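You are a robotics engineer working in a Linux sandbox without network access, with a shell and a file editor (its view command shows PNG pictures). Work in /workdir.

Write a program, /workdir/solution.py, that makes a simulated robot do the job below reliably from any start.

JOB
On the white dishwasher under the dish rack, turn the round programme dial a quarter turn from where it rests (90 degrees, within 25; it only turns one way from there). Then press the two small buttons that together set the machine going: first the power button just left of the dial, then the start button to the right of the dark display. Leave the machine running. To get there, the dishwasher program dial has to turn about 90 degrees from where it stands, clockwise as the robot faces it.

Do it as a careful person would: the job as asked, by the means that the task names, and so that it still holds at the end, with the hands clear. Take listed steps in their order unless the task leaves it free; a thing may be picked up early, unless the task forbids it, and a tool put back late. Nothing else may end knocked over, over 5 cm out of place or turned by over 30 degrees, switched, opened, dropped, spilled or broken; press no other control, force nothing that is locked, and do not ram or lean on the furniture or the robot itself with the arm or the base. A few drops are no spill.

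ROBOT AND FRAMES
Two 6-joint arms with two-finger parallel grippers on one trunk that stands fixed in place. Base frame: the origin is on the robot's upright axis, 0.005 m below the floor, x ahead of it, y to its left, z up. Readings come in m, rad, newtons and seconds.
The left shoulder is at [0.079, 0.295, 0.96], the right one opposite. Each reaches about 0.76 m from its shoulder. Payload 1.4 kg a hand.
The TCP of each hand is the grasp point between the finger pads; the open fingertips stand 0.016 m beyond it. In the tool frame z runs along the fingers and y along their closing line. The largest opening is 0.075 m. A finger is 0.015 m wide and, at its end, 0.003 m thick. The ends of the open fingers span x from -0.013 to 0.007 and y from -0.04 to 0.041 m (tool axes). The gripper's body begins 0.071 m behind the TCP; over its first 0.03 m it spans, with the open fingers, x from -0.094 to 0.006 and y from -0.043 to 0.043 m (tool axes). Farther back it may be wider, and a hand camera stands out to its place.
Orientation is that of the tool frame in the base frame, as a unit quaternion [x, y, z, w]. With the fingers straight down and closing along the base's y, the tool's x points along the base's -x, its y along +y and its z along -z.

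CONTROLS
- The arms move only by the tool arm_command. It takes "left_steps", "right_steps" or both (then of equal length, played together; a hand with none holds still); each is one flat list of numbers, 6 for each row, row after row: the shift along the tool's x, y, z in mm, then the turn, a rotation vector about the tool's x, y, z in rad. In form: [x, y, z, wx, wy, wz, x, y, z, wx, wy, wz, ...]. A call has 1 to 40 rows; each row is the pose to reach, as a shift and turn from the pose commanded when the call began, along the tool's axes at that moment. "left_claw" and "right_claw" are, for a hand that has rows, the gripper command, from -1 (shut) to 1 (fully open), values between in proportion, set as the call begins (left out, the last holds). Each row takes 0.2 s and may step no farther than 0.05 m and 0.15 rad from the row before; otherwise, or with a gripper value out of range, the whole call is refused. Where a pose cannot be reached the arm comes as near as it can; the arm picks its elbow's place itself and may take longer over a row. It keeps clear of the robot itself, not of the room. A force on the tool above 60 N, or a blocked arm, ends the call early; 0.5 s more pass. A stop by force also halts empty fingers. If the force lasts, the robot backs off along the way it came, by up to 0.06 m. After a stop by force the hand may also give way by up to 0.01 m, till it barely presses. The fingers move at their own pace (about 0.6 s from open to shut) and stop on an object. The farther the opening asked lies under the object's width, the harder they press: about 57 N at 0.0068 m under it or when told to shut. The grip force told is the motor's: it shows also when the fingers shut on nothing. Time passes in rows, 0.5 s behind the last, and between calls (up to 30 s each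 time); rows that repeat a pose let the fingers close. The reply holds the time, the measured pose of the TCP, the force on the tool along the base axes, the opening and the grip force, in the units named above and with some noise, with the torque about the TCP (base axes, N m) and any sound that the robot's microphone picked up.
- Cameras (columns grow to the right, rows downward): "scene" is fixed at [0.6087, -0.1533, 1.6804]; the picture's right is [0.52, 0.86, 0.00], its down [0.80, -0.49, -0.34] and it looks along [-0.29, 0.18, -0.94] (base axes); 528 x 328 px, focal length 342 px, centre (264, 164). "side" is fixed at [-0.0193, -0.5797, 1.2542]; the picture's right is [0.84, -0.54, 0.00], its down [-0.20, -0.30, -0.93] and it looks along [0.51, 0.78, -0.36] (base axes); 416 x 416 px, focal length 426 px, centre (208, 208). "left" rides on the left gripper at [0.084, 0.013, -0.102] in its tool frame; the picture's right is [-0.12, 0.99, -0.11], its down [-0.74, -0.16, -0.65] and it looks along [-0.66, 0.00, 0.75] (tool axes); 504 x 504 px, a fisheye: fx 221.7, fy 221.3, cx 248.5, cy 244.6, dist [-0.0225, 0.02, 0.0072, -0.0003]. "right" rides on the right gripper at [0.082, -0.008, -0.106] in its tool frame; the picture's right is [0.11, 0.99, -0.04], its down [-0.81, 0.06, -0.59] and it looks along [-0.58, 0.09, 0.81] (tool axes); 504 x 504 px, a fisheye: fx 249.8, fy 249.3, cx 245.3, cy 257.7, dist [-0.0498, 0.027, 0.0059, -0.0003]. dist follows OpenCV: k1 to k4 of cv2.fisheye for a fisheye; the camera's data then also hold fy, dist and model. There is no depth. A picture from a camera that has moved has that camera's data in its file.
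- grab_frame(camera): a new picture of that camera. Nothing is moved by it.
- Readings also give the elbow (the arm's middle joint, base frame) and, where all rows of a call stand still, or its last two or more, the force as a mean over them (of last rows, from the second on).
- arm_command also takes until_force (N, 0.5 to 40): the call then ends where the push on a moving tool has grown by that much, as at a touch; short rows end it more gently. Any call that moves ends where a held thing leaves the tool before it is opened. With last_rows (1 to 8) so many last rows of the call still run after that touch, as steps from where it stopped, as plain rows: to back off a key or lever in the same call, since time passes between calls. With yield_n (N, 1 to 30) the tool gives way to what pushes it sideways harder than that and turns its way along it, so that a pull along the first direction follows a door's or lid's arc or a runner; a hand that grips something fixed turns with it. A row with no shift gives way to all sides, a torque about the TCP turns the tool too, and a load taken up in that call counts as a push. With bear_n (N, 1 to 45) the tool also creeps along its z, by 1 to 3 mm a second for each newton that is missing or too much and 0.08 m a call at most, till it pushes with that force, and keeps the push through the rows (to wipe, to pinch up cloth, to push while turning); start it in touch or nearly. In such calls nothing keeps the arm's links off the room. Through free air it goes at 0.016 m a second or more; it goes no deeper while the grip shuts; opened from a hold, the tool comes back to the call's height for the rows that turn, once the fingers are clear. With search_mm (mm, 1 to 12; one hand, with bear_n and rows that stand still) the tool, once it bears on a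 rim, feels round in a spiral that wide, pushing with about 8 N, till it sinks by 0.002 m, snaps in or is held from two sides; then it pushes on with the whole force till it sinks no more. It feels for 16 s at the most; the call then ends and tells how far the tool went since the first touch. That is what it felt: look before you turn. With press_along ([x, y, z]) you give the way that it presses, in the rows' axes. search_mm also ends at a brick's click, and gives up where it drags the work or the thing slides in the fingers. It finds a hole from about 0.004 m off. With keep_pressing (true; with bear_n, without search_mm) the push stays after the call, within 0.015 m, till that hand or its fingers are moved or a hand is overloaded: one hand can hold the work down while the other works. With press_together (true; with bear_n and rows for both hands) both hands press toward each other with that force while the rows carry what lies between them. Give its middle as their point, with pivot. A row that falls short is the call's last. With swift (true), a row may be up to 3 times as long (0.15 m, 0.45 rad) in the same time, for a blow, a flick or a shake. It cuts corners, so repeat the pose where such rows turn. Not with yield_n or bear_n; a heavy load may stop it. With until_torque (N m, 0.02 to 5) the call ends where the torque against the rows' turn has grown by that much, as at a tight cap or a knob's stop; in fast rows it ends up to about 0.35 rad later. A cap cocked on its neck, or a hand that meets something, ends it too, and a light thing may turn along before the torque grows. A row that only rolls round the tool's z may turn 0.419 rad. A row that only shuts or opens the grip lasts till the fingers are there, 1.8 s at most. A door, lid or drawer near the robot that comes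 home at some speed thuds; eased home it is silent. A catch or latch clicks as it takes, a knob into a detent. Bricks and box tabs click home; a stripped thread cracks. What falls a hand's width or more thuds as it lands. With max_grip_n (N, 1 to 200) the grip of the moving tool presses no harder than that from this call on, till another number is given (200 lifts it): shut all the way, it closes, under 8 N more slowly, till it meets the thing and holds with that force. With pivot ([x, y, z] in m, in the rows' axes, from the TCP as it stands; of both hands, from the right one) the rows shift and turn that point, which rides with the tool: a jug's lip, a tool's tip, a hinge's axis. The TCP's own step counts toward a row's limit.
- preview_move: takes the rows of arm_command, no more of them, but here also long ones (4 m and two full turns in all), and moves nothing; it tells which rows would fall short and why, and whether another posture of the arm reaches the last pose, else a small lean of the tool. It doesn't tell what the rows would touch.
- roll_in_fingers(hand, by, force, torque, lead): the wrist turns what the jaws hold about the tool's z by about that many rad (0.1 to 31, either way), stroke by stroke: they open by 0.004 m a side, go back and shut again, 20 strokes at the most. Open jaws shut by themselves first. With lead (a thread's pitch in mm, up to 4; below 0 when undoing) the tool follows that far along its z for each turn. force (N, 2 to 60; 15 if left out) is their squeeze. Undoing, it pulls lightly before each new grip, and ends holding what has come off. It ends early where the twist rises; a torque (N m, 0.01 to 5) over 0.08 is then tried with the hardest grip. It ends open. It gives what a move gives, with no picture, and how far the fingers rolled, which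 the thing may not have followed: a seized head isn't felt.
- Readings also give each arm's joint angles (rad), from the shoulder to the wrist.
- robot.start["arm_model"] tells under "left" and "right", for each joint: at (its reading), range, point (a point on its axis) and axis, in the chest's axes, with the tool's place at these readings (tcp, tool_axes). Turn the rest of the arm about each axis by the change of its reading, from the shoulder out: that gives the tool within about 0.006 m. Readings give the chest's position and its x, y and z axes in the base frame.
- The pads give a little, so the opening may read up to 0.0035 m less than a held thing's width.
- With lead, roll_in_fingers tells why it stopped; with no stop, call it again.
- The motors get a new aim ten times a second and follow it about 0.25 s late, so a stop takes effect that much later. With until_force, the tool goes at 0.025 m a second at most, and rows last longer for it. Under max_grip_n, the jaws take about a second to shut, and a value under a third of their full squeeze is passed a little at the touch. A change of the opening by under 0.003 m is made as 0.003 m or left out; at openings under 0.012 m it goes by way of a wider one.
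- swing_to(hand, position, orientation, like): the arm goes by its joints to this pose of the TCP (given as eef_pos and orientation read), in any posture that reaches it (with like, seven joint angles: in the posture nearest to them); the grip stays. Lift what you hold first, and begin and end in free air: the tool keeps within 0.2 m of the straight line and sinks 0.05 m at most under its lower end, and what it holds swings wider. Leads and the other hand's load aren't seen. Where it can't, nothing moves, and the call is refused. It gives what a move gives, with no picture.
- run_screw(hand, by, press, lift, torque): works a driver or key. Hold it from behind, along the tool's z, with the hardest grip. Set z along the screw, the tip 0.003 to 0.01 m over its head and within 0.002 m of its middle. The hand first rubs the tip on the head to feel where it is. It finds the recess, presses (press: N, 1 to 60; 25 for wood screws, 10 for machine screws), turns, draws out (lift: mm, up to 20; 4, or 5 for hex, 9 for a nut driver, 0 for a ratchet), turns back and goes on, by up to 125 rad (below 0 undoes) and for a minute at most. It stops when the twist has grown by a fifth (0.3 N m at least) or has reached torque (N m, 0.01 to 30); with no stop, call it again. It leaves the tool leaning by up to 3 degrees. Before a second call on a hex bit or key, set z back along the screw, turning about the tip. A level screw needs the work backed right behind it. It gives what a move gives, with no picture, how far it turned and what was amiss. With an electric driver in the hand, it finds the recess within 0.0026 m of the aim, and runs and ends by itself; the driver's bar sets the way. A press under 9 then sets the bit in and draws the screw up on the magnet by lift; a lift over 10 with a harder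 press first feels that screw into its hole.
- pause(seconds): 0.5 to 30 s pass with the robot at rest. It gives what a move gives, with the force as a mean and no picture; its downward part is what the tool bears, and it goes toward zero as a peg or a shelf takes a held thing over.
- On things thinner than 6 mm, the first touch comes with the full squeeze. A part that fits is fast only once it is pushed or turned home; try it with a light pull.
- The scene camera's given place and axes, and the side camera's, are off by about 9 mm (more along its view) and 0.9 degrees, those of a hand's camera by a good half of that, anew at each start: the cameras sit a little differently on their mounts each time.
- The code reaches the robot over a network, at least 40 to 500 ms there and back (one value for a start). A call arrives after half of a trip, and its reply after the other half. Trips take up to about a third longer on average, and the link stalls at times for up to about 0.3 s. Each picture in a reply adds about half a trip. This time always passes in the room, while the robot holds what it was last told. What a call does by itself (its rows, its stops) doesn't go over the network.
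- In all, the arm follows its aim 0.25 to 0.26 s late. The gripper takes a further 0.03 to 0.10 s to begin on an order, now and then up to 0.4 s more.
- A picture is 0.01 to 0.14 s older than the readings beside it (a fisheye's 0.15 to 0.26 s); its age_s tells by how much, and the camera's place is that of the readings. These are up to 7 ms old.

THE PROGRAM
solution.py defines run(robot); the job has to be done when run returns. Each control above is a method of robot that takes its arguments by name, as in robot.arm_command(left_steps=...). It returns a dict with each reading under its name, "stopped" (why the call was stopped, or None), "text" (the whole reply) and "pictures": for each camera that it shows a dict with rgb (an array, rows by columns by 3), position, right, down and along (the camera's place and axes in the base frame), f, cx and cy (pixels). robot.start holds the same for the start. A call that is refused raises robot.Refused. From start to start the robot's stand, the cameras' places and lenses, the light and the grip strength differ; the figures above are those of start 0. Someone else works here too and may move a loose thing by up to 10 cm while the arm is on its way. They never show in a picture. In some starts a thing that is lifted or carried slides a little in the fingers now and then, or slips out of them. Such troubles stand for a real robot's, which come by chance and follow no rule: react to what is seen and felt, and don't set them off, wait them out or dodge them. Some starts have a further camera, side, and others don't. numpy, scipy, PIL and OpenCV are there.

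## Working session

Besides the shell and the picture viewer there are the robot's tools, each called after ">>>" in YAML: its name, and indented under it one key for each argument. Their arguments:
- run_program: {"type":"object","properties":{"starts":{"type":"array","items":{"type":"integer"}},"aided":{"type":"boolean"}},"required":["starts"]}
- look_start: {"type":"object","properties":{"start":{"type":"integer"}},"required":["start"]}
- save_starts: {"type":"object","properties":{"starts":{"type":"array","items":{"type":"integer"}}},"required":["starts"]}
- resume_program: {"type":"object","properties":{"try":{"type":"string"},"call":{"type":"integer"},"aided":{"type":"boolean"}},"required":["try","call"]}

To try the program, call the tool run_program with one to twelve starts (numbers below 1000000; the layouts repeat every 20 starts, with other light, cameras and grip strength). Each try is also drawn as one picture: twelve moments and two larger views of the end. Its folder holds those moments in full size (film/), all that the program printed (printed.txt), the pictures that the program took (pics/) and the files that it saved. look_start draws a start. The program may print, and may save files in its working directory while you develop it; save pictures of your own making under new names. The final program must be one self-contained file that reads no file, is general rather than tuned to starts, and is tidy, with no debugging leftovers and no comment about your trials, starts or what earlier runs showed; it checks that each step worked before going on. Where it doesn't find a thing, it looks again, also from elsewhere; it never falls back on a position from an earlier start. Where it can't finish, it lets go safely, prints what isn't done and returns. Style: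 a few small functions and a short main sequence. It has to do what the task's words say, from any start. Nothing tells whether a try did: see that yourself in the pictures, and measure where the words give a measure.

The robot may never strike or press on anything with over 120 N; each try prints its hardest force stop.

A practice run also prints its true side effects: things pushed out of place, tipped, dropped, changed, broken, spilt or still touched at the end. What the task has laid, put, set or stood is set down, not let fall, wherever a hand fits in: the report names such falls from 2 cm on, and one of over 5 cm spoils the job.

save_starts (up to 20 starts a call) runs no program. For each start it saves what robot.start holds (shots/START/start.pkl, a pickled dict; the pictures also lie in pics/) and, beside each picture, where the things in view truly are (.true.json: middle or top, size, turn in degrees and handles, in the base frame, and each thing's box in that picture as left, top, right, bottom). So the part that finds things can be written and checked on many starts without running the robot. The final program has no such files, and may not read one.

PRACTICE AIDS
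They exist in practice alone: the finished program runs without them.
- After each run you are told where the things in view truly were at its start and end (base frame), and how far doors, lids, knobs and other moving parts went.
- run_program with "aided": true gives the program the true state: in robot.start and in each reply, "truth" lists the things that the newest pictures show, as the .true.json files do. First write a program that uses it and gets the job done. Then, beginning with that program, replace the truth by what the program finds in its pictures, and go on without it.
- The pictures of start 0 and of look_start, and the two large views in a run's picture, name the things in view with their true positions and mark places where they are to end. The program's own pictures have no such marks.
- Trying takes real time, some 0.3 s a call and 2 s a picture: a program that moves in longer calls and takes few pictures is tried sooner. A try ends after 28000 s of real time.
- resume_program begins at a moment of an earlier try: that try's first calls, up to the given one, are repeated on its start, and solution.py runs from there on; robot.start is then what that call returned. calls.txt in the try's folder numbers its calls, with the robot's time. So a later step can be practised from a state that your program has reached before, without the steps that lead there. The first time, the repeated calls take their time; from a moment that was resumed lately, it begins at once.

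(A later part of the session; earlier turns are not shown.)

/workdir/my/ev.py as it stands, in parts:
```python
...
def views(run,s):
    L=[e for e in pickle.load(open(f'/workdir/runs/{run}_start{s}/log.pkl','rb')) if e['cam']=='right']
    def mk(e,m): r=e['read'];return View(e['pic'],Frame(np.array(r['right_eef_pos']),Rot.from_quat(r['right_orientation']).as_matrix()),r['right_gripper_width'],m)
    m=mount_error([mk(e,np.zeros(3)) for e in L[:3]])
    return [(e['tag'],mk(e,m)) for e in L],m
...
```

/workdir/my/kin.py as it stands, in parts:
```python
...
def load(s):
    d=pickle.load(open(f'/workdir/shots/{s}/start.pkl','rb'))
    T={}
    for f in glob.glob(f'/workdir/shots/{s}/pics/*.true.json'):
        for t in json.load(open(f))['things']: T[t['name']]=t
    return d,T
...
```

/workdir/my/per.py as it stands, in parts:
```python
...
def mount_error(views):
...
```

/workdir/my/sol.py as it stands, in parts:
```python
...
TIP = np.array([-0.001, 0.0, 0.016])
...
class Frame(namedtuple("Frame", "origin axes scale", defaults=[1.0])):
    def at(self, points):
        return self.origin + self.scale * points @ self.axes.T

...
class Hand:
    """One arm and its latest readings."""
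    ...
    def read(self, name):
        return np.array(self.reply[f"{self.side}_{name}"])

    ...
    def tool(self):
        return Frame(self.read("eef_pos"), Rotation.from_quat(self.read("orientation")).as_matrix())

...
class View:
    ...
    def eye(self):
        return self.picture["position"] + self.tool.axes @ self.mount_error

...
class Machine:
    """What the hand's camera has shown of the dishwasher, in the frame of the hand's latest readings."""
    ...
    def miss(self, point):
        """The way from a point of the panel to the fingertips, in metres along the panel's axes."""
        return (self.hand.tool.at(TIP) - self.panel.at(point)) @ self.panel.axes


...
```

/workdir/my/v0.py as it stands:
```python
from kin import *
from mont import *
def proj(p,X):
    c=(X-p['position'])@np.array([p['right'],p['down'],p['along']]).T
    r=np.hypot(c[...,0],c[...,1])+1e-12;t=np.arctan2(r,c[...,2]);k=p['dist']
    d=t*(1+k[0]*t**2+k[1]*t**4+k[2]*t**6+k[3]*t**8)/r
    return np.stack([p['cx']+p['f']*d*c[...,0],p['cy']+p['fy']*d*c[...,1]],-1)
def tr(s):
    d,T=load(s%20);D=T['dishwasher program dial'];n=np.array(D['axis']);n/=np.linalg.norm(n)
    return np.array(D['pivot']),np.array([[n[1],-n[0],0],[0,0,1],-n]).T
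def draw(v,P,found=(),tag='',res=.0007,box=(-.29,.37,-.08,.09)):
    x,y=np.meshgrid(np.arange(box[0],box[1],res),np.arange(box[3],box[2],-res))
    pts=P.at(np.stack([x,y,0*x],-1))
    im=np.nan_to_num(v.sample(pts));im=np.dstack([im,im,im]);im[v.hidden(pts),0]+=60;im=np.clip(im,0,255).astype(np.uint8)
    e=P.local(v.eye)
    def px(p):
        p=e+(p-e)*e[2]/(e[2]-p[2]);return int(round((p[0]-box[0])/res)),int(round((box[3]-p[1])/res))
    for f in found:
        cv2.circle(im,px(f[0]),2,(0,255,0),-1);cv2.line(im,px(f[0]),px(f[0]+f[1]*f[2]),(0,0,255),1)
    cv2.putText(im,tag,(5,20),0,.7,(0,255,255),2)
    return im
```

```bash
cd /workdir && cat my/sol.py && ls my runs | head -80
```

```text
"""Set the dishwasher going: a quarter turn of the dial, the power button, then the start button.

The right hand does the work. Its true place may lie centimetres from its readings, so the machine's front is
fitted anew to every picture of the hand's camera, and the fingers are steered relative to that fit.
"""
from collections import namedtuple

import numpy as np
from scipy import ndimage
from scipy.spatial.transform import Rotation

X, Y, Z = np.eye(3)

# The shape of the machine's front at scale 1: origin at the foot of the dial, x right, y up, z toward the robot.
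Control = namedtuple("Control", "face radius foot_radius")
Edge = namedtuple("Edge", "middle normal length blur is_seam")  # a step's normal points to its dark side
CONTROLS = {
    "dial": Control(np.array([0.0, 0.0, 0.0228]), 0.0172, 0.0200),
    "power button": Control(np.array([-0.060, -0.006, 0.004]), 0.0075, 0.008),
    "start button": Control(np.array([0.280, -0.006, 0.004]), 0.0075, 0.008),
}
DISPLAY = np.array([0.1852, 0.0052, 0.001])
DISPLAY_HALF = np.array([0.0446, 0.0171, 0.0])
SIDES = ((-0.2547, -X), (0.3363, X))
EDGES = (
    [Edge(DISPLAY + DISPLAY_HALF * n, -n, 0.024, 0.0012, False) for n in (X, -X)]
    + [Edge(DISPLAY + DISPLAY_HALF * n + x * X, -n, 0.03, 0.0012, False) for n in (Y, -Y) for x in (-0.025, 0.025)]
    + [Edge(np.array([x, 0.0503, -0.004]), Y, 0.04, 0.0012, True) for x in np.linspace(-0.225, 0.305, 12)]
    + [Edge(np.array([x, -0.0500, 0.0]), Y, 0.04, 0.0028, True) for x in np.linspace(-0.225, 0.305, 12)]
    + [Edge(np.array([x, y, 0.0]), n, 0.03, 0.0012, False) for x, n in SIDES for y in (-0.022, 0.022)]
    + [Edge(np.array([x, y, -0.004]), n, 0.04, 0.0012, False) for x, n in SIDES for y in (-0.14, -0.20, -0.26)]
)

# In the tool's frame: the middle of the fingers' ends, and their corner that faces the camera.
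TIP = np.array([-0.001, 0.0, 0.016])
TIP_CORNER = np.array([0.006, 0.0, 0.016])
TIP_THICKNESS = 0.002

# Places (position, yaw, pitch) close to the robot: where the left hand waits, and from where the right one searches.
LEFT_REST = ((0.24, 0.30, 1.10), 0.0, 1.15)
LOOKOUTS = (
    ((0.34, -0.04, 0.89), 0.78, 0.38),
    ((0.36, -0.06, 0.93), 0.70, 0.40),
    ((0.33, -0.01, 0.86), 0.90, 0.50),
    ((0.36, -0.08, 0.90), 0.50, 0.45),
    ((0.30, 0.00, 0.92), 1.10, 0.45),
)

QUARTER_TURN = np.pi / 2
TURN_TOLERANCE = np.radians(14)
TRIES = 4


class Unfinished(Exception):
    """A step could not be done."""


class Frame(namedtuple("Frame", "origin axes scale", defaults=[1.0])):
    def at(self, points):
        return self.origin + self.scale * points @ self.axes.T

    def local(self, points):
        return (points - self.origin) @ self.axes / self.scale


def unit(vector):
    return vector / np.linalg.norm(vector)


def rotation(vector):
    return Rotation.from_rotvec(vector).as_matrix()


def line(direction, start, stop, step):
    return np.arange(start, stop + step / 2, step)[:, None] * direction


def grid(first, second):
    """Every sum of a point from the first list and a point from the second."""
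    return first[:, None] + second[None]


def upright(yaw):
    """The axes (right, up, toward the viewer) of an upright face that is looked at along this yaw."""
    return rotation(yaw * Z) @ np.c_[-Y, Z, -X]


def pointing(face_axes, pitch, yaw=0.0):
    """Tool axes that point at a face, turned left by yaw and down by pitch, with the camera underneath."""
    return face_axes @ rotation(yaw * Y) @ rotation(-pitch * X) @ np.c_[-Y, -X, -Z]


class Hand:
    """One arm and its latest readings."""

    def __init__(self, robot, side):
        self.robot, self.side, self.reply = robot, side, robot.start

    def read(self, name):
        return np.array(self.reply[f"{self.side}_{name}"])

    @property
    def tool(self):
        return Frame(self.read("eef_pos"), Rotation.from_quat(self.read("orientation")).as_matrix())

    def move(self, shift=np.zeros(3), axes=None, step=0.025, rest=1, claw=None, **options):
        """Shift the TCP and turn the tool to these axes (base frame), then rest for some rows."""
        now = self.tool.axes
        turn = np.zeros(3) if axes is None else Rotation.from_matrix(now.T @ axes).as_rotvec()
        count = int(np.clip(np.ceil(max(np.linalg.norm(shift) / step, np.linalg.norm(turn) / 0.1)), 1, 40 - rest))
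        shares = np.minimum(np.arange(1, count + rest + 1) / count, 1)
        options[f"{self.side}_steps"] = np.outer(shares, np.r_[1000 * shift @ now, turn]).ravel().tolist()
        if claw is not None:
            options[f"{self.side}_claw"] = claw
        self.reply = self.robot.arm_command(**options)

    def go(self, tip, axes=None, **options):
        """Take the fingertips to this place through free air."""
        tool = self.tool
        self.move(tip - (tool.axes if axes is None else axes) @ TIP - tool.origin, axes, **options)
        if self.reply["stopped"]:
            raise Unfinished(f"the {self.side} arm was held up ({self.reply['stopped']})")


class View:
    """A picture of the hand's camera, looked up by points in the base frame."""

    def __init__(self, picture, hand, mount_error):
        self.picture, self.mount_error = picture, mount_error
        self.tool, self.opening = hand.tool, float(hand.read("gripper_width"))
        self.axes = np.array([picture[name] for name in ("right", "down", "along")]).T
        self.rgb = np.asarray(picture["rgb"], dtype=np.float32)
        self.grey = self.rgb.mean(axis=2)

    @property
    def eye(self):
        return self.picture["position"] + self.tool.axes @ self.mount_error

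    def sample(self, points, image):
        """The image's values at these points; NaN outside the fisheye's field."""
        lens = self.picture
        x, y, z = np.moveaxis((points - self.eye) @ self.axes, -1, 0)
        radius = np.hypot(x, y) + 1e-12
        angle = np.arctan2(radius, z)
        spread = angle * np.polyval([*lens["dist"][::-1], 1], angle ** 2) / radius
        pixels = [lens["cy"] + lens["fy"] * spread * y, lens["cx"] + lens["f"] * spread * x]
        return np.where(angle < 1.04, ndimage.map_coordinates(image, pixels, order=1, cval=np.nan), np.nan)

    def hidden(self, points):
        """Whether the gripper, two wedges on a body, covers these points."""
        eye = self.tool.local(self.eye)
        rays = self.tool.local(points) - eye
        reach = (TIP_CORNER[0] - eye[0]) / np.minimum(rays[..., 0], -1e-6)
        aside = np.abs(eye[1] + reach * rays[..., 1]) - self.opening / 2
        back = TIP_CORNER[2] - eye[2] - reach * rays[..., 2]
        return (back > 0.07) | ((back > -0.005) & (np.abs(aside) < 0.005 + 0.4 * back))

    def shade(self, points):
        """Log brightness at these points; NaN where they can't be seen."""
        return np.where(self.hidden(points), np.nan, np.log(self.sample(points, self.grey) + 20))

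    def pixel_size(self, panel, point, direction):
        """The length on the panel, along this direction, that one pixel covers."""
        ray = point - panel.local(self.eye)
        return ray @ ray / np.sqrt(ray @ ray - (ray @ direction) ** 2) / self.picture["f"]


def find_mount_error(views):
    """How far the camera sits from its given place in the tool's frame, by where the open fingertips show."""
    view = views[-1]
    brightest = np.max([v.grey for v in views if abs(v.opening - view.opening) < 0.001], axis=0)
    matrix, wanted = [], []
    for side in (-Y, Y):
        corner = TIP_CORNER + side * (view.opening + TIP_THICKNESS) / 2
        points = corner + grid(line(Z, -0.028, 0.022, 0.0002), line(Y, -0.024, 0.024, 0.0002))
        patch = view.sample(view.tool.at(points), brightest)
        labels, _ = ndimage.label(patch < (np.percentile(patch[:25], 5) + np.median(patch)) / 2)
        finger = labels == 1 + np.argmax(np.bincount(labels[0], minlength=2)[1:])
        length = finger.any(axis=1).sum()
        if not (finger[0].any() and 10 < length < len(patch)):
            return None
        end = slice(length - 6, length)
        seen = np.r_[points[end][finger[end]].mean(axis=0)[:2], points[length - 1, 0, 2]]
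        ray = unit(seen - view.tool.local(view.eye))
        matrix.append(np.eye(3) - np.outer(ray, ray))
        wanted.append(matrix[-1] @ (corner - view.tool.local(view.picture["position"])))
    error = np.linalg.lstsq(np.vstack(matrix), np.concatenate(wanted), rcond=None)[0]
    return error if np.linalg.norm(error) < 0.03 else None


def find_edge(view, panel, edge, window):
    """How far along its normal an edge lies from its expected place: NaN if it is missing, None if out of sight."""
    pixel = view.pixel_size(panel, edge.middle, edge.normal)
    blur = max(edge.blur, 0.8 * pixel)
    across = line(edge.normal, -window - 2 * blur, window + 2 * blur, blur / 6)
    along = line(X + Y - np.abs(edge.normal), -edge.length / 2, edge.length / 2, 0.002)
    strips = view.shade(panel.at(edge.middle + grid(along, across)))
    clear = np.isfinite(strips).all(axis=1)
    if clear.mean() < 0.6 or pixel > 0.004:
        return None
    profile = strips[clear].mean(axis=0)
    if edge.is_seam:
        response = 36 * ndimage.gaussian_filter1d(profile - profile.mean(), 6, order=2)
    else:
        response = -6 * ndimage.gaussian_filter1d(np.exp(profile - profile.max()), 6, order=1)
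    offset = across[np.argmax(response)] @ edge.normal
    return offset if response.max() > 0.025 and abs(offset) < window else np.nan


def find_control(view, panel, control, window):
    """How far a round control lies from its expected place: NaN if it is missing, None if out of sight."""
    pixel = view.pixel_size(panel, control.face, X)
    if pixel > control.radius / 5:
        return None
    angles = np.linspace(0, 2 * np.pi, 36, endpoint=False)
    outward = np.outer(np.cos(angles), X) + np.outer(np.sin(angles), Y)
    shifts = grid(line(X, -window, window, 0.0006), line(Y, -window, window, 0.0006)).reshape(-1, 3)

    def contrast(centre, radius):
        outer, inner = (view.shade(panel.at(centre + grid(shifts, (radius + d) * outward))) for d in (pixel, -pixel))
        return np.sqrt(np.abs(ndimage.convolve1d(outer - inner, np.ones(3) / 3, axis=1, mode="wrap")))

    near_side = outward @ unit(panel.local(view.eye) - control.face) > 0.1
    rims = np.c_[contrast(control.face, control.radius),
                 contrast(control.face * (X + Y), control.foot_radius)[:, near_side]]
    clear = np.isfinite(rims).all(axis=0)
    if clear.mean() < 0.7:
        return None
    scores = rims[:, clear].mean(axis=1)
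    shift = shifts[np.argmax(scores)]
    distinct = scores.max() > max(0.17, 1.12 * np.median(scores)) and np.abs(shift).max() < window - 0.0005
    return shift if distinct else np.full(3, np.nan)


def measure(view, panel, window):
    """The points, normals and offsets of all edges and controls in sight."""
    marks = [(edge.middle, edge.normal, find_edge(view, panel, edge, window)) for edge in EDGES]
    for control in CONTROLS.values():
        shift = find_control(view, panel, control, min(window, control.radius / 2))
        if shift is not None:
            marks += [(control.face, normal, shift @ normal) for normal in (X, Y)]
    table = np.array([np.r_[mark] for mark in marks if mark[2] is not None]).reshape(-1, 7)
    return table[:, :3], table[:, 3:6], table[:, 6]


def adjust(view, panel, points, normals, offsets):
    """One robust, damped least-squares step of the panel's pose; also gives the errors that remain, in pixels."""
    pixels = np.array([view.pixel_size(panel, *mark) for mark in zip(points, normals)])
    rays = points - panel.local(view.eye)
    gain = normals - np.outer((normals * rays).sum(axis=1) / rays[:, 2], Z)
    centre = points.mean(axis=0)
    jacobian = np.c_[gain, np.cross(points - centre, gain)] / pixels[:, None]
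    errors = offsets / pixels
    damping = np.diag(np.repeat([0.01, 0.02], 3) ** -2.0)
    weights = np.ones(len(errors))
    for _ in range(8):
        change = np.linalg.solve((jacobian.T * weights) @ jacobian + damping, jacobian.T @ (weights * errors))
        remains = errors - jacobian @ change
        weights = 1 / (1 + remains ** 2)
    turn = rotation(change[3:])
    return Frame(panel.at(centre + change[:3] - turn @ centre), panel.axes @ turn, panel.scale), remains


def fit_panel(view, panel):
    """Refine a guess at the panel. Also gives the share of marks in sight that match, in the worse of x and y."""
    for window in (0.010, 0.010, 0.007, 0.005, 0.004):
        points, normals, offsets = measure(view, panel, window)
        found = np.isfinite(offsets)
        if found.sum() < 6:
            return 0.0, panel
        panel, remains = adjust(view, panel, points[found], normals[found], offsets[found])
    matched = np.abs(normals[found][np.abs(remains) < 2, :2]).sum(axis=0)
    return (matched / np.maximum(np.abs(normals[:, :2]).sum(axis=0), [1.5, 8])).min(), panel


def best_fit(view, guesses, least):
    """The panel as fitted from the best of these guesses, or None if none of them matches well enough."""
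    best = None
    for guess in guesses:
        share, panel = fit_panel(view, guess)
        if share > least:
            least, best = share, panel
        if share > 0.8:
            break
    return best


def guesses_by_display(view):
    """Poses of the panel that would make one of the picture's dark oblong patches its display."""
    heading = np.arctan2(view.tool.axes[1, 2], view.tool.axes[0, 2])
    points = grid(line(Y, -0.3, 0.2, 0.001), line(X, -0.45, 0.45, 0.001)) - 0.4 * Z
    for turn in (0.0, 0.12, -0.12, 0.24, -0.24):
        wall = Frame(view.eye, upright(heading + turn))
        shade = np.nan_to_num(view.shade(wall.at(points)))
        dark = (shade > 0) & (shade < ndimage.grey_closing(shade, size=(70, 3)) - 0.45)
        labels, _ = ndimage.label(ndimage.binary_fill_holes(ndimage.binary_opening(dark, np.ones((7, 7)))))
        for label, box in enumerate(ndimage.find_objects(labels), 1):
            patch = points[box][labels[box] == label]
            spreads, directions = np.linalg.eigh(np.cov(patch[:, :2].T))
            height, width = np.sqrt(12 * spreads)
            if 0.02 < height < 0.06 and 1.8 < width / height < 3.6:
                nearness = np.sqrt(width * height / (4 * DISPLAY_HALF[0] * DISPLAY_HALF[1]))
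                axes = wall.axes @ rotation(np.arctan(directions[1, 1] / (directions[0, 1] + 1e-9)) * Z)
                yield Frame(wall.at(patch.mean(axis=0) / nearness) - axes @ DISPLAY, axes)


def guesses_around(panel):
    """This pose of the panel, then others ever farther to its sides."""
    shifts = grid(line(X, -0.02, 0.02, 0.01), line(Y, -0.024, 0.024, 0.012)).reshape(-1, 3)
    return [panel._replace(origin=panel.at(shift)) for shift in sorted(shifts, key=np.linalg.norm)]


def pointer_angle(view, panel, centre):
    """The angle of the bar on the dial's face, clockwise from straight up, or None if it doesn't stand out."""
    angles = np.radians(np.arange(0, 360, 2))
    outward = np.outer(np.sin(angles), X) + np.outer(np.cos(angles), Y)
    spokes = centre + np.linspace(0.008, 0.0135, 10)[:, None, None] * outward
    left, middle, right = (view.shade(panel.at(spokes + d * np.cross(outward, Z))) for d in (-0.002, 0, 0.002))
    ridge = np.nan_to_num(np.abs((middle - (left + right) / 2).mean(axis=0)))
    best = angles[np.argmax(ridge)]
    return best if ridge.max() > max(0.01, 1.8 * ridge[np.cos(angles - best) < 0.85].max()) else None


def lit_digits(view, panel):
    """Where the display glows red, as a mask over its window."""
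    points = panel.at(DISPLAY + grid(line(Y, -0.011, 0.011, 0.0005), line(X, -0.026, 0.026, 0.0005)))
    red, green = (np.nan_to_num(view.sample(points, view.rgb[..., channel])) for channel in (0, 1))
    return (red > max(80, 0.6 * red.max())) & (red > green + 20)


class Machine:
    """What the hand's camera has shown of the dishwasher, in the frame of the hand's latest readings."""

    def __init__(self, hand):
        self.hand, self.panel, self.mount_error = hand, None, np.zeros(3)
        self.views = [View(hand.robot.start["pictures"][hand.side], hand, self.mount_error)]
        self.viewpoints = []
        self.sightings = {name: [] for name in CONTROLS}

    def picture(self):
        reply = self.hand.robot.grab_frame(camera=self.hand.side)
        self.views.append(View(reply["pictures"][self.hand.side], self.hand, self.mount_error))
        return self.views[-1]

    def look(self):
        """Fit the panel to a new picture and note where its controls show. Tells whether it was found."""
        view = self.picture()
        panel = self.panel and best_fit(view, guesses_around(self.panel), 0.55)
        panel = panel or best_fit(view, guesses_by_display(view), 0.7)
        if panel is None:
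            return False
        viewpoint = panel.local(view.eye)
        scale = self.panel.scale if self.panel else 1.0
        self.panel = Frame(view.eye - scale * panel.axes @ viewpoint, panel.axes, scale)
        self.viewpoints.append((view, viewpoint))
        for name, control in CONTROLS.items():
            shift = find_control(view, panel, control, 0.005)
            if shift is not None and np.isfinite(shift).all():
                self.sightings[name].append(control.face + shift)
        return True

    def calibrate(self):
        """Place the camera by the open fingertips, and size the panel by how far the camera has travelled."""
        error = find_mount_error(self.views)
        if error is not None:
            self.mount_error[:] = error
        travel = np.linalg.norm(np.std([view.eye[:2] for view, _ in self.viewpoints], axis=0))
        seen_travel = np.linalg.norm(np.std([viewpoint[::2] for _, viewpoint in self.viewpoints], axis=0))
        scale = travel / seen_travel if travel > 0.03 else self.panel.scale
        view, viewpoint = self.viewpoints[-1]
        self.panel = Frame(view.eye - scale * self.panel.axes @ viewpoint, self.panel.axes, scale)
        return error is not None and travel > 0.03 and 0.8 < scale < 1.25

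    def place(self, name):
        """The middle of a control's face on the panel."""
        return np.median([CONTROLS[name].face] + self.sightings[name], axis=0)

    def hover(self, point, gap, axes=None, **options):
        """Take the fingertips to this distance before a point of the panel."""
        self.hand.go(self.panel.at(point) + gap * self.panel.axes[:, 2], axes, **options)

    def miss(self, point):
        """The way from a point of the panel to the fingertips, in metres along the panel's axes."""
        return (self.hand.tool.at(TIP) - self.panel.at(point)) @ self.panel.axes


def find_machine(machine):
    """Find the panel from afar, then take its measure on the way toward it."""
    for position, yaw, pitch in LOOKOUTS:
        machine.hand.go(np.array(position), pointing(upright(yaw), pitch), claw=1, rest=2)
        if machine.look():
            break
    else:
        raise Unfinished("the dishwasher's panel was not found")
    machine.calibrate()
    for x, y, gap in ((0.06, 0.02, 0.13), (0.03, 0.0, 0.09), (0.02, -0.005, 0.06), (0.04, -0.02, 0.07)):
        machine.hover(np.array([x, y, 0.0]), gap, pointing(machine.panel.axes, 0.4), rest=2)
        if machine.look() and machine.calibrate() and gap < 0.08:
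            return
    raise Unfinished("the panel could not be measured")


def sight(machine, name):
    """A control's place; one that no picture has shown yet is looked for from several sides."""
    for aside in (0.0, -0.04, -0.08):
        if machine.sightings[name]:
            break
        machine.hover(CONTROLS[name].face + aside * X + 0.02 * Y, 0.07, pointing(machine.panel.axes, 0.3, -0.3))
        machine.look()
    if not machine.sightings[name]:
        raise Unfinished(f"the {name} was not seen")
    return machine.place(name)


def line_up(machine, point, axes, gaps, tolerance):
    """Close in on a point with a look after each step. Steps in one direction keep the joints' friction steady."""
    for attempt in range(TRIES):
        machine.hover(point, gaps[0], axes)
        seen = machine.look()
        for gap in gaps[1:]:
            machine.hover(point, gap, step=0.005)
            seen = machine.look()
        if seen and np.linalg.norm(machine.miss(point)[:2]) < tolerance + 0.001 * attempt:
            return
        back_off(machine, gaps[0] - gaps[-1])
    raise Unfinished("the fingers could not be lined up")


def back_off(machine, distance):
    """Draw straight back from the panel; the lift makes up for the arm's dip as its joints reverse."""
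    machine.hand.move(machine.panel.axes @ np.array([0.0, 0.012, distance]), step=0.015)


def read_dial(machine, pitch):
    """The pointer's angle, looked at from several sides if need be, or None if it can't be made out."""
    centre = sight(machine, "dial")
    for roll in (0.0, -0.5, 0.5):
        axes = pointing(machine.panel.axes @ rotation(-roll * Z), pitch)
        machine.hover(centre, 0.035, axes, rest=2)
        angle = pointer_angle(machine.views[-1], machine.panel, centre) if machine.look() else None
        if angle is not None:
            return angle
    return None


def twist_dial(machine, angle, pitch):
    """Grip the dial, turn it clockwise by this angle and let go. Gives how far the hand turned while holding it."""
    hand = machine.hand
    foot = machine.place("dial") * (X + Y)
    line_up(machine, foot, pointing(machine.panel.axes @ rotation(angle / 2 * Z), pitch), (0.06, 0.042, 0.028), 0.005)
    machine.hover(foot, 0.009, step=0.005)
    hand.move(claw=-1, max_grip_n=25, rest=5)
    width = 2 * CONTROLS["dial"].foot_radius * machine.panel.scale
    inward, before = -machine.panel.axes[:, 2], hand.tool.axes
    if abs(hand.read("gripper_width") - width) < 0.01:
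        hand.move(axes=rotation(angle * inward) @ before)
    held = abs(hand.read("gripper_width") - width) < 0.01
    turned = Rotation.from_matrix(hand.tool.axes @ before.T).as_rotvec() @ inward
    hand.move(claw=1, max_grip_n=200, rest=3)
    back_off(machine, 0.035)
    return turned if held else 0.0


def turn_dial(machine):
    """Turn the dial till its pointer, or failing that the hand that held it, has gone a quarter turn."""
    pitch, turned = 0.3, 0.0
    first = read_dial(machine, pitch)
    for _ in range(TRIES):
        turned += twist_dial(machine, np.clip(QUARTER_TURN - turned, -QUARTER_TURN, QUARTER_TURN), pitch)
        now = read_dial(machine, pitch)
        if first is not None and now is not None:
            turned = (now - first + QUARTER_TURN) % (2 * np.pi) - QUARTER_TURN
        if abs(turned - QUARTER_TURN) < TURN_TOLERANCE:
            return
    raise Unfinished(f"the dial has turned by {np.degrees(turned):.0f} degrees")


def pressing_pose(machine, name, least_pitch):
    """The spot on a button and the tool's axes for pressing it: in line with the arm, for the longest reach."""
    button = sight(machine, name)
    shoulder = np.array(machine.hand.robot.start["arm_model"]["right"]["point"][1])
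    arm = unit(button - machine.panel.local(shoulder + machine.hand.reply["chest position"]))
    yaw = np.clip(-np.arctan2(arm[0], -arm[2]), -0.42, 0.0)
    pitch = max(least_pitch, -np.arcsin(arm[1]) - 0.17)
    return button - 0.005 * arm * (X + Y), pointing(machine.panel.axes, pitch, yaw)


def press(machine, name, least_pitch):
    """Push a button once with the shut fingertips, a little harder each time till it clicks, and draw back."""
    hand = machine.hand
    hand.move(claw=-1)
    spot, axes = pressing_pose(machine, name, least_pitch)
    line_up(machine, spot, axes, (0.06, 0.038, 0.022, 0.010), 0.003)
    outward = machine.panel.axes[:, 2]
    friction = max(hand.read("wrist_force") @ outward, 6.0)
    for force in (10, 18, 28):
        stroke = machine.panel.axes @ (-machine.miss(spot) - (0.005 + force / 4000) * Z)
        growth = np.clip(friction + force - hand.read("wrist_force") @ outward, 5, 40)
        hand.move(stroke, step=0.0015, rest=0, until_force=float(growth))
        if "click" in str(hand.reply.get("heard")):
            break
    back_off(machine, 0.06)


def display_is_lit(machine):
    """Look at the display from above, so that the fingers don't cover it."""
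    machine.hover(DISPLAY + 0.03 * Y - 0.03 * X, 0.08, pointing(machine.panel.axes, 0.25, -0.15))
    machine.look()
    return lit_digits(machine.views[-1], machine.panel).mean() > 0.05


def display_counts_down(machine):
    """Watch from a place clear of the machine whether the digits change."""
    machine.hover(DISPLAY + 0.04 * Y, 0.12, pointing(machine.panel.axes, 0.3, -0.25), rest=2)
    machine.look()
    first = lit_digits(machine.views[-1], machine.panel)
    for _ in range(5):
        machine.hand.robot.pause(seconds=1.5)
        changed = ndimage.binary_opening(first ^ lit_digits(machine.picture(), machine.panel), np.ones((3, 3)))
        if changed.mean() > 0.01:
            return True
    return False


def press_until(machine, name, least_pitch, worked):
    for _ in range(TRIES):
        press(machine, name, least_pitch)
        if worked(machine):
            return
    raise Unfinished(f"the display did not answer the {name}")


def let_go(machine):
    """Release whatever is held and leave the panel."""
    hand = machine.hand
    try:
        if hand.read("gripper_width") > 0.005:
            hand.move(claw=1, max_grip_n=200, rest=3)
        if machine.panel and machine.miss(np.zeros(3))[2] < 0.06:
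            back_off(machine, 0.06)
    except hand.robot.Refused as refusal:
        print(f"The hand could not draw back: {refusal}")


def run(robot):
    machine = Machine(Hand(robot, "right"))
    position, yaw, pitch = LEFT_REST
    to_do = ["turn the dial", "press the power button", "press the start button"]
    try:
        Hand(robot, "left").go(np.array(position), pointing(upright(yaw), pitch))
        find_machine(machine)
        turn_dial(machine)
        to_do.pop(0)
        press_until(machine, "power button", 0.25, display_is_lit)
        to_do.pop(0)
        press_until(machine, "start button", 0.1, display_counts_down)
    except (Unfinished, robot.Refused) as trouble:
        let_go(machine)
        print(f"Not done: {', '.join(to_do)}. Reason: {trouble}")
my:
all_left.png
all_right.png
all_scene.png
all_side.png
cal.py
dat.py
ev.py
ev2.py
fits.pkl
head.py
kin.py
m.png
mont.py
per.py
replay.py
sol.py
v0.py
z.png
z2.png

runs:
003_start0
004_start0
004_start4
005_start4
006_start1
006_start11
006_start2
006_start3
006_start5
006_start7
```

```bash
cd /workdir && cat my/mont.py my/replay.py my/kin.py; ls runs/006_start1 runs/006_start1/pics | head -60; cat runs/006_start1/calls.txt | head -20
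```

```text
import sys,pickle,cv2,numpy as np
def mont(ims,n,out):
    h=max(i.shape[0] for i in ims);w=max(i.shape[1] for i in ims)
    ims=[cv2.copyMakeBorder(i,0,h-i.shape[0],0,w-i.shape[1],cv2.BORDER_CONSTANT) for i in ims]
    while len(ims)%n: ims.append(ims[0]*0)
    cv2.imwrite(out,np.vstack([np.hstack(ims[i:i+n]) for i in range(0,len(ims),n)]))
if __name__=='__main__':
    L=pickle.load(open(sys.argv[1]+'/log.pkl','rb'))
    ims=[]
    for e in L:
        if len(sys.argv)>2 and e['tag'] not in sys.argv[2:]: continue
        im=e['pic']['rgb'][:,:,::-1]
        im=np.ascontiguousarray(im[::-1,::-1] if e['cam'] in('left','right') else im)
        cv2.putText(im,e['tag'],(5,20),0,.7,(0,255,255),2);ims.append(im)
    mont(ims,min(4,len(ims)),'/workdir/my/m.png')
import sys,time,pickle,glob,numpy as np
import sol
from sol import *
from kin import load
from v0 import tr
from ev import scale_of
class Fake:
    def __init__(s,start): s.start=start
    def grab_frame(s,camera): return {'pictures':{camera:s.pic}}
def replay(path,skip=('end0','end1','end','Pclick','Sclick','Pmore','Smore','grip','turn1','turn2','open','Ptouch','Stouch')):
    s=int(path.split('start')[-1]);L=[e for e in pickle.load(open(path+'/log.pkl','rb')) if e['cam']=='right' and e['tag'] not in skip]
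    if L[0]['tag']=='start': st=dict(L[0]['read'],pictures={'right':L[0]['pic']});L=L[1:];nc=4
    else: st=load(s)[0];nc=3
    rb=Fake(st);h=Hand(rb,'right');M=Machine(h)
    for i,e in enumerate(L):
        h.reply=e['read'];rb.pic=e['pic'];t=time.time();ok=M.look()
        if i<nc and ok: M.calibrate()
        yield s,e,M,ok,time.time()-t
if __name__=='__main__':
  for path in sys.argv[1:]:
    o=''
    for s,e,M,ok,dt in replay(path):
        v=M.views[-1]
        sh=fit_panel(v,M.panel)[0] if ok else -1
        a=pointer_angle(v,M.panel,M.place('dial')) if ok else None
        o+=' %s:%.2f%s%s'%(e['tag'],sh,'(%.0fs)'%dt if dt>1 else '','' if e['tag'] not in('near','check','roll','out') else '<%s>'%(a and round(np.degrees(a))))
    print(s,'scale err %.3f'%(M.panel.scale/scale_of(s)-1),(M.mount_error*1000).round(1),[(len(M.sightings[n]),((M.place(n)-c.face)[:2]*1000).round(1).tolist()) for n,c in CONTROLS.items()]);print('  ',o)
import pickle,json,glob,numpy as np
from scipy.spatial.transform import Rotation as Rot
from scipy.optimize import least_squares
def load(s):
    d=pickle.load(open(f'/workdir/shots/{s}/start.pkl','rb'))
    T={}
    for f in glob.glob(f'/workdir/shots/{s}/pics/*.true.json'):
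        for t in json.load(open(f))['things']: T[t['name']]=t
    return d,T
def fk(m,q,pts=False):
    R=np.eye(3);t=np.zeros(3);P=[]
    for a,p,q0,qi in zip(m['axis'],m['point'],m['at'],q):
        a=np.array(a);p=np.array(p)
        P.append(R@p+t+[0,0,.96])
        r=Rot.from_rotvec(a*(qi-q0)).as_matrix()
        t=t+R@(p-r@p);R=R@r
    out=R@np.array(m['tcp'])+t+[0,0,.96],R@np.array(m['tool_axes']).T
    return out+(np.array(P),) if pts else out
def ik(m,p,R,q0=None):
    idx=[0,1,3,4,5,6];rg=np.array(m['range'])[idx]
    def f(x):
        q=np.zeros(7);q[idx]=x
        a,b=fk(m,q)
        return np.r_[a-p,0.2*Rot.from_matrix(b@R.T).as_rotvec()]
    x0=np.array(m['at'] if q0 is None else q0)[idx]
    r=least_squares(f,np.clip(x0,rg[:,0]+1e-3,rg[:,1]-1e-3),bounds=(rg[:,0],rg[:,1]))
    q=np.zeros(7);q[idx]=r.x
    return q,np.linalg.norm(r.fun)
def facing(yaw,pitch,roll=0):
    z=np.array([np.cos(yaw)*np.cos(pitch),np.sin(yaw)*np.cos(pitch),-np.sin(pitch)])
    y=np.array([-np.sin(yaw),np.cos(yaw),0])
    return np.c_[np.cross(y,z),y,z]@Rot.from_rotvec([0,0,roll]).as_matrix()
def jac(m,q):
    p0,R0=fk(m,q);J=[]
    for i in (0,1,3,4,5,6):
        qq=np.array(q,float);qq[i]+=1e-5;p,R=fk(m,qq)
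        J.append(np.r_[p-p0,Rot.from_matrix(R@R0.T).as_rotvec()]/1e-5)
    return np.array(J).T
IDX=[0,1,3,4,5,6]
np.set_printoptions(precision=3,suppress=True,linewidth=200)
runs/006_start1:
calls.txt
film
film.png
log.pkl
moves.pkl
pics
printed.txt
solution.py

runs/006_start1/pics:
000_left.json
000_left.png
000_right.json
000_right.png
000_scene.json
000_scene.png
000_side.json
000_side.png
002_right.json
002_right.png
005_right.json
005_right.png
007_right.json
007_right.png
011_right.json
011_right.png
016_right.json
016_right.png
019_right.json
019_right.png
024_right.json
024_right.png
027_right.json
027_right.png
031_right.json
031_right.png
034_right.json
034_right.png
040_right.json
040_right.png
043_right.json
043_right.png
045_right.json
045_right.png
048_right.json
048_right.png
051_right.json
051_right.png
055_right.json
055_right.png
061_right.json
061_right.png
063_right.json
063_right.png
066_right.json
066_right.png
069_right.json
069_right.png
1 3.3 s arm_command
2 3.7 s grab_frame
3 6.3 s arm_command
4 6.6 s grab_frame
5 8.4 s arm_command
6 8.8 s grab_frame
7 11.4 s arm_command
8 13.0 s arm_command
9 13.4 s grab_frame
10 15.2 s arm_command
11 16.8 s arm_command
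12 20.7 s arm_command
13 21.0 s grab_frame
14 26.0 s arm_command
15 26.3 s grab_frame
16 29.2 s arm_command
17 30.4 s arm_command
18 32.9 s arm_command
19 33.2 s grab_frame
20 35.0 s arm_command
```

```bash
cd /workdir && cat my/head.py; python3 -c "
import pickle
s=pickle.load(open('shots/0/start.pkl','rb'))
print(s.keys()); print(s['arm_model']['right']); print(s['chest position'])
"
```

```text
import pickle
import numpy as np
from scipy.spatial.transform import Rotation as Rot
np.set_printoptions(precision=4,suppress=True,linewidth=200)
LOG=[];MOVES=[]
def facing(yaw,pitch,roll=0):
    z=np.array([np.cos(yaw)*np.cos(pitch),np.sin(yaw)*np.cos(pitch),-np.sin(pitch)])
    y=np.array([-np.sin(yaw),np.cos(yaw),0])
    return np.c_[np.cross(y,z),y,z]@Rot.from_rotvec([0,0,roll]).as_matrix()
class Arm:
    def __init__(s,robot,h):
        s.robot=robot;s.h=h;s.r=robot.start;s.p,s.R=s.pose();s.B=np.eye(3);s.o=np.zeros(3)
    def pose(s):
        return np.array(s.r[s.h+'_eef_pos']),Rot.from_quat(s.r[s.h+'_orientation']).as_matrix()
    def rows(s,p,R,step=.025,turn=.12,hold=0):
        d=s.R.T@(p-s.p);w=Rot.from_matrix(s.R.T@R).as_rotvec()
        n=int(max(1,np.ceil(np.linalg.norm(d)/step),np.ceil(np.linalg.norm(w)/turn)))
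        return [float(v) for i in list(range(1,n+1))+[n]*hold for v in np.r_[d*1000,w]*i/n]
    def go(s,p,R=None,claw=None,step=.025,turn=.12,hold=0,tag='',full=False,**kw):
        R=s.R if R is None else R;p=np.array(p,float)
        kw[s.h+'_steps']=s.rows(p,R,step,turn,hold)
        if claw is not None: kw[s.h+'_claw']=claw
        s.r=s.robot.arm_command(**kw);s.p,s.R=p,R
        s.show(tag,full)
        return s.r
    def fine(s,p,R=None,tag='',n=3,**kw):
        s.go(p,R,tag=tag,**kw)
        for i in range(n):
            e=p-s.pose()[0]
            if np.linalg.norm(e)<.0015: break
            s.go(s.p+e,tag=tag+'+')
    def creep(s,p,tag='',**kw):
        return s.go(p+s.p-s.pose()[0],tag=tag,step=.005,**kw)
    def show(s,tag,full=False):
        a,b=s.pose();r=s.r
        print(tag,'t',r['clock'],'at',(s.B@(a-s.o)*1000).round(1),'err',(s.B@(a-s.p)*1000).round(1),np.degrees(Rot.from_matrix(s.R.T@b).as_rotvec()).round(1),'F',(s.B@r[s.h+'_wrist_force']).round(1),'T',(s.B@r[s.h+'_ft_torque']).round(2),'w',r[s.h+'_gripper_width'],r[s.h+'_grip_force'],r['stopped'] or '',{k:v for k,v in r.items() if k not in s.robot.start and 'mean' not in k and 'allow' not in k} or '')
        MOVES.append(dict(tag=tag,h=s.h,p=s.p,R=s.R,r={k:v for k,v in r.items() if k!='pictures'}));pickle.dump(MOVES,open('moves.pkl','wb'))
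        if full: print(r['text'])
    def look(s,tag='',cam=None):
        r=s.robot.grab_frame(camera=cam or s.h)
        LOG.append(dict(tag=tag,cam=cam or s.h,pic=r['pictures'][cam or s.h],truth=r.get('truth'),read={k:v for k,v in s.r.items() if k not in('pictures','truth')}))
        pickle.dump(LOG,open('log.pkl','wb'))
        print('look',tag,[(t['name'][11:],t['now']) for t in r.get('truth') or [] if 'now' in t])
        return r
def truth(robot):
    T={t['name']:t for t in robot.start['truth']}
    D=T['dishwasher program dial'];n=np.array(D['axis']);n/=np.linalg.norm(n)
    return np.array(D['pivot']),n,np.array([n[1],-n[0],0]),np.arctan2(n[1],n[0]),T
def fk(m,q,pts=False):
    R=np.eye(3);t=np.zeros(3);P=[]
    for a,p,q0,qi in zip(m['axis'],m['point'],m['at'],q):
        a=np.array(a);p=np.array(p)
        P.append(R@p+t+[0,0,.96])
        r=Rot.from_rotvec(a*(qi-q0)).as_matrix()
        t=t+R@(p-r@p);R=R@r
    out=R@np.array(m['tcp'])+t+[0,0,.96],R@np.array(m['tool_axes']).T
    return out+(np.array(P),) if pts else out
def ik(m,p,R,q0=None):
    idx=[0,1,3,4,5,6];rg=np.array(m['range'])[idx]
    def f(x):
        q=np.zeros(7);q[idx]=x
        a,b=fk(m,q)
        return np.r_[a-p,0.2*Rot.from_matrix(b@R.T).as_rotvec()]
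    x0=np.array(m['at'] if q0 is None else q0)[idx]
    r=least_squares(f,np.clip(x0,rg[:,0]+1e-3,rg[:,1]-1e-3),bounds=(rg[:,0],rg[:,1]))
    q=np.zeros(7);q[idx]=r.x
    return q,np.linalg.norm(r.fun)
from scipy.optimize import least_squares
dict_keys(['stopped', 'text', 'clock', 'left_eef_pos', 'left_orientation', 'left_wrist_force', 'left_ft_torque', 'left_gripper_width', 'left_grip_force', 'left_joint angles', 'left_elbow', 'right_eef_pos', 'right_orientation', 'right_wrist_force', 'right_ft_torque', 'right_gripper_width', 'right_grip_force', 'right_joint angles', 'right_elbow', 'chest position', 'chest axes', 'pictures', 'arm_model'])
{'at': [0.7285, 0.21555, 0.0, 1.45665, 1.46433, 1.56294, 0.72693], 'range': [[-2.58309, 3.01942], [-1.53589, 2.05949], [0.0, 0.0], [0.03491, 3.05433], [-1.53589, 1.53589], [0.03491, 3.10669], [-2.05949, 2.05949]], 'point': [[0.06, -0.3, -0.0409], [0.0749, -0.2867, 0.0], [0.0749, -0.2867, 0.0], [0.1171, -0.2491, 0.2579], [0.3035, -0.0828, 0.2928], [0.3332, -0.0562, 0.219], [0.3037, -0.0822, 0.1835]], 'axis': [[0.0, 0.0, 1.0], [-0.6657, 0.7462, 0.0], [0.0, 0.0, 0.0], [-0.6657, 0.7462, 0.0], [-0.6657, 0.7462, 0.0], [-0.7462, -0.6657, -0.005], [-0.0015, 0.0091, -1.0]], 'slides': [False, False, False, False, False, False, False], 'tcp': [0.2595, -0.0811, 0.0525], 'tool_axes': [[-1.0, -0.0016, 0.0015], [-0.0016, 1.0, 0.0092], [-0.0015, 0.0091, -1.0]]}
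[-0.0001, 0.0, 0.96]
```

```bash
cd /workdir && cat > my/dbg.py <<'EOF'


# ---------------------------------------------------------------- development wrapper
import pickle as _pk, inspect as _ins, time as _tm, traceback as _tb
np.set_printoptions(precision=4, suppress=True, linewidth=220)
_LOG, _MOV, _TXT, _M = [], [], [], []
def _tag():
    return '/'.join(f.function for f in reversed(_ins.stack(0)[2:7]) if f.function not in ('run', '_run', 'go', 'hover', '_look', 'look', 'picture', '<module>', 'main'))
def _say(*a):
    _TXT.append(' '.join(str(x) for x in a))
_move0, _look0, _pic0, _init0, _run = Hand.move, Machine.look, Machine.picture, Machine.__init__, run
def _where(h):
    m = _M[0]
    if m.panel is None or h.side != 'right': return (h.tool.at(TIP)).round(3), h.read('wrist_force')
    return (m.miss(np.zeros(3)) * 1000).round(1), (h.read('wrist_force') @ m.panel.axes).round(1)
def _move(self, shift=np.zeros(3), axes=None, *a, **k):
    t0 = self.tool
    _move0(self, shift, axes, *a, **k)
    r = self.reply
    B = _M[0].panel.axes if _M[0].panel else np.eye(3)
    p, f = _where(self)
    _MOV.append(dict(tag=_tag(), shift=shift, r={k: v for k, v in r.items() if k != 'pictures'}))
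    _say('%5.1f' % r['clock'], _tag(), 'cmd', (shift @ B * 1000).round(1), 'err', ((self.tool.origin - t0.origin - shift) @ B * 1000).round(1), 'at', p, 'F', f, 'w', float(self.read('gripper_width')),
         'j', self.read('joint angles')[[3, 4]].round(2), k.get('until_force') or '', r['stopped'] or '', {k: v for k, v in r.items() if k not in self.robot.start and 'mean' not in k and 'allow' not in k and k != 'truth'} or '')
def _pic(self):
    v = _pic0(self)
    _LOG.append(dict(tag='%d' % len(_LOG), where=_tag(), cam=self.hand.side, pic=v.picture, read={k: x for k, x in self.hand.reply.items() if k not in ('pictures', 'truth')}))
    return v
def _look(self, *a, **k):
    t = _tm.process_time()
    ok = _look0(self, *a, **k)
    _LOG[-1]['panel'] = tuple(self.panel) if self.panel else None
    _LOG[-1]['mount'] = self.mount_error.copy()
    _say('      look', len(_LOG) - 1, ok, '%.1fs' % (_tm.process_time() - t), 'at', _where(self.hand)[0], 's %.3f' % (self.panel.scale if self.panel else 0), [len(s) for s in self.sightings.values()])
    return ok
def _init(self, hand, *a, **k):
    _init0(self, hand, *a, **k); _M.insert(0, self)
    _LOG.append(dict(tag='start', cam=hand.side, pic=self.views[0].picture, read={k: x for k, x in hand.reply.items() if k not in ('pictures', 'truth')}))
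Hand.move, Machine.look, Machine.picture, Machine.__init__ = _move, _look, _pic, _init
def _wrap(name):
    f = globals()[name]
    def g(*a, **k):
        out = f(*a, **k)
        _say('      ==', name, out.mean().round(4) if isinstance(out, np.ndarray) and out.ndim == 2 else out)
        return out
    g.__name__ = name
    globals()[name] = g
for _n in ('pointer_angle', 'lit_digits', 'find_mount_error'): _wrap(_n)
def run(robot):
    try:
        _run(robot)
    except Exception:
        print(_tb.format_exc())
    open('trace.txt', 'w').write('\n'.join(_TXT) + '\n')
    _pk.dump(_LOG, open('log.pkl', 'wb')); _pk.dump(_MOV, open('moves.pkl', 'wb'))
    print('moves', len(_MOV), 'pics', len(_LOG), 'failed looks', sum(' False ' in t and 'look' in t for t in _TXT), 'clicks', [(m['tag'].split('/')[-1], m['r']['clock']) for m in _MOV if m['r'].get('heard')],
          'maxF %.0f' % max(np.linalg.norm(m['r'].get('right_wrist_force', 0)) for m in _MOV))
EOF
cat > my/mk.sh <<'EOF'
#!/bin/bash
cd /workdir && cat my/sol.py my/dbg.py > solution.py && python3 -c "import solution"
EOF
chmod +x my/mk.sh && my/mk.sh
```

```text
(no output)
```

>>> run_program:
  starts: [1]

```text
start 1: the program ran to its end; ended at 86 s after 52 calls; force stops 0; side effects: none; picture: runs/007_start1/film.png
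truly, at the start (base frame, m): dishwasher program dial middle [0.511, 0.186, 0.844], turned to 0.0 degrees (shut 0.0, open 240.0); dishwasher power button middle [0.477, 0.242, 0.838], slid to -0.0 (shut 0.0, open 0.002); water glass middle [0.595, 0.415, 1.057], turned -140.0 degrees; water glass middle [0.673, 0.48, 1.057], turned -140.0 degrees; red cup middle [0.583, 0.3, 1.044], turned -140.0 degrees
truly, at the end (base frame, m): dishwasher program dial middle [0.511, 0.186, 0.844], turned to 87.7 degrees (shut 0.0, open 240.0); dishwasher power button middle [0.477, 0.242, 0.838], slid to -0.0 (shut 0.0, open 0.002); dishwasher start button middle [0.713, -0.038, 0.838], slid to -0.0 (shut 0.0, open 0.002); red cup middle [0.583, 0.3, 1.044], turned -140.0 degrees; water glass middle [0.595, 0.415, 1.057], turned -140.0 degrees
truly, parts that move: dishwasher program dial turns from 0 (shut) to 240 (open) degrees: 0 at the start, 0 to 87.7 on the way, 87.7 at the end; dishwasher power button slides from 0 (shut) to 2 (open) mm: -0 at the start, -0 to 1.7 on the way, -0 at the end; dishwasher start button slides from 0 (shut) to 2 (open) mm: -0 at the start, -0 to 1.9 on the way, -0 at the end; dishwasher door turns from 0 (shut) to 88 (open) degrees: -0 at the start, -0 to -0 on the way, -0 at the end
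moves 31 pics 21 failed looks 0 clicks [('twist_dial', 37.3), ('press', 57.4), ('press', 77.7)] maxF 8
```

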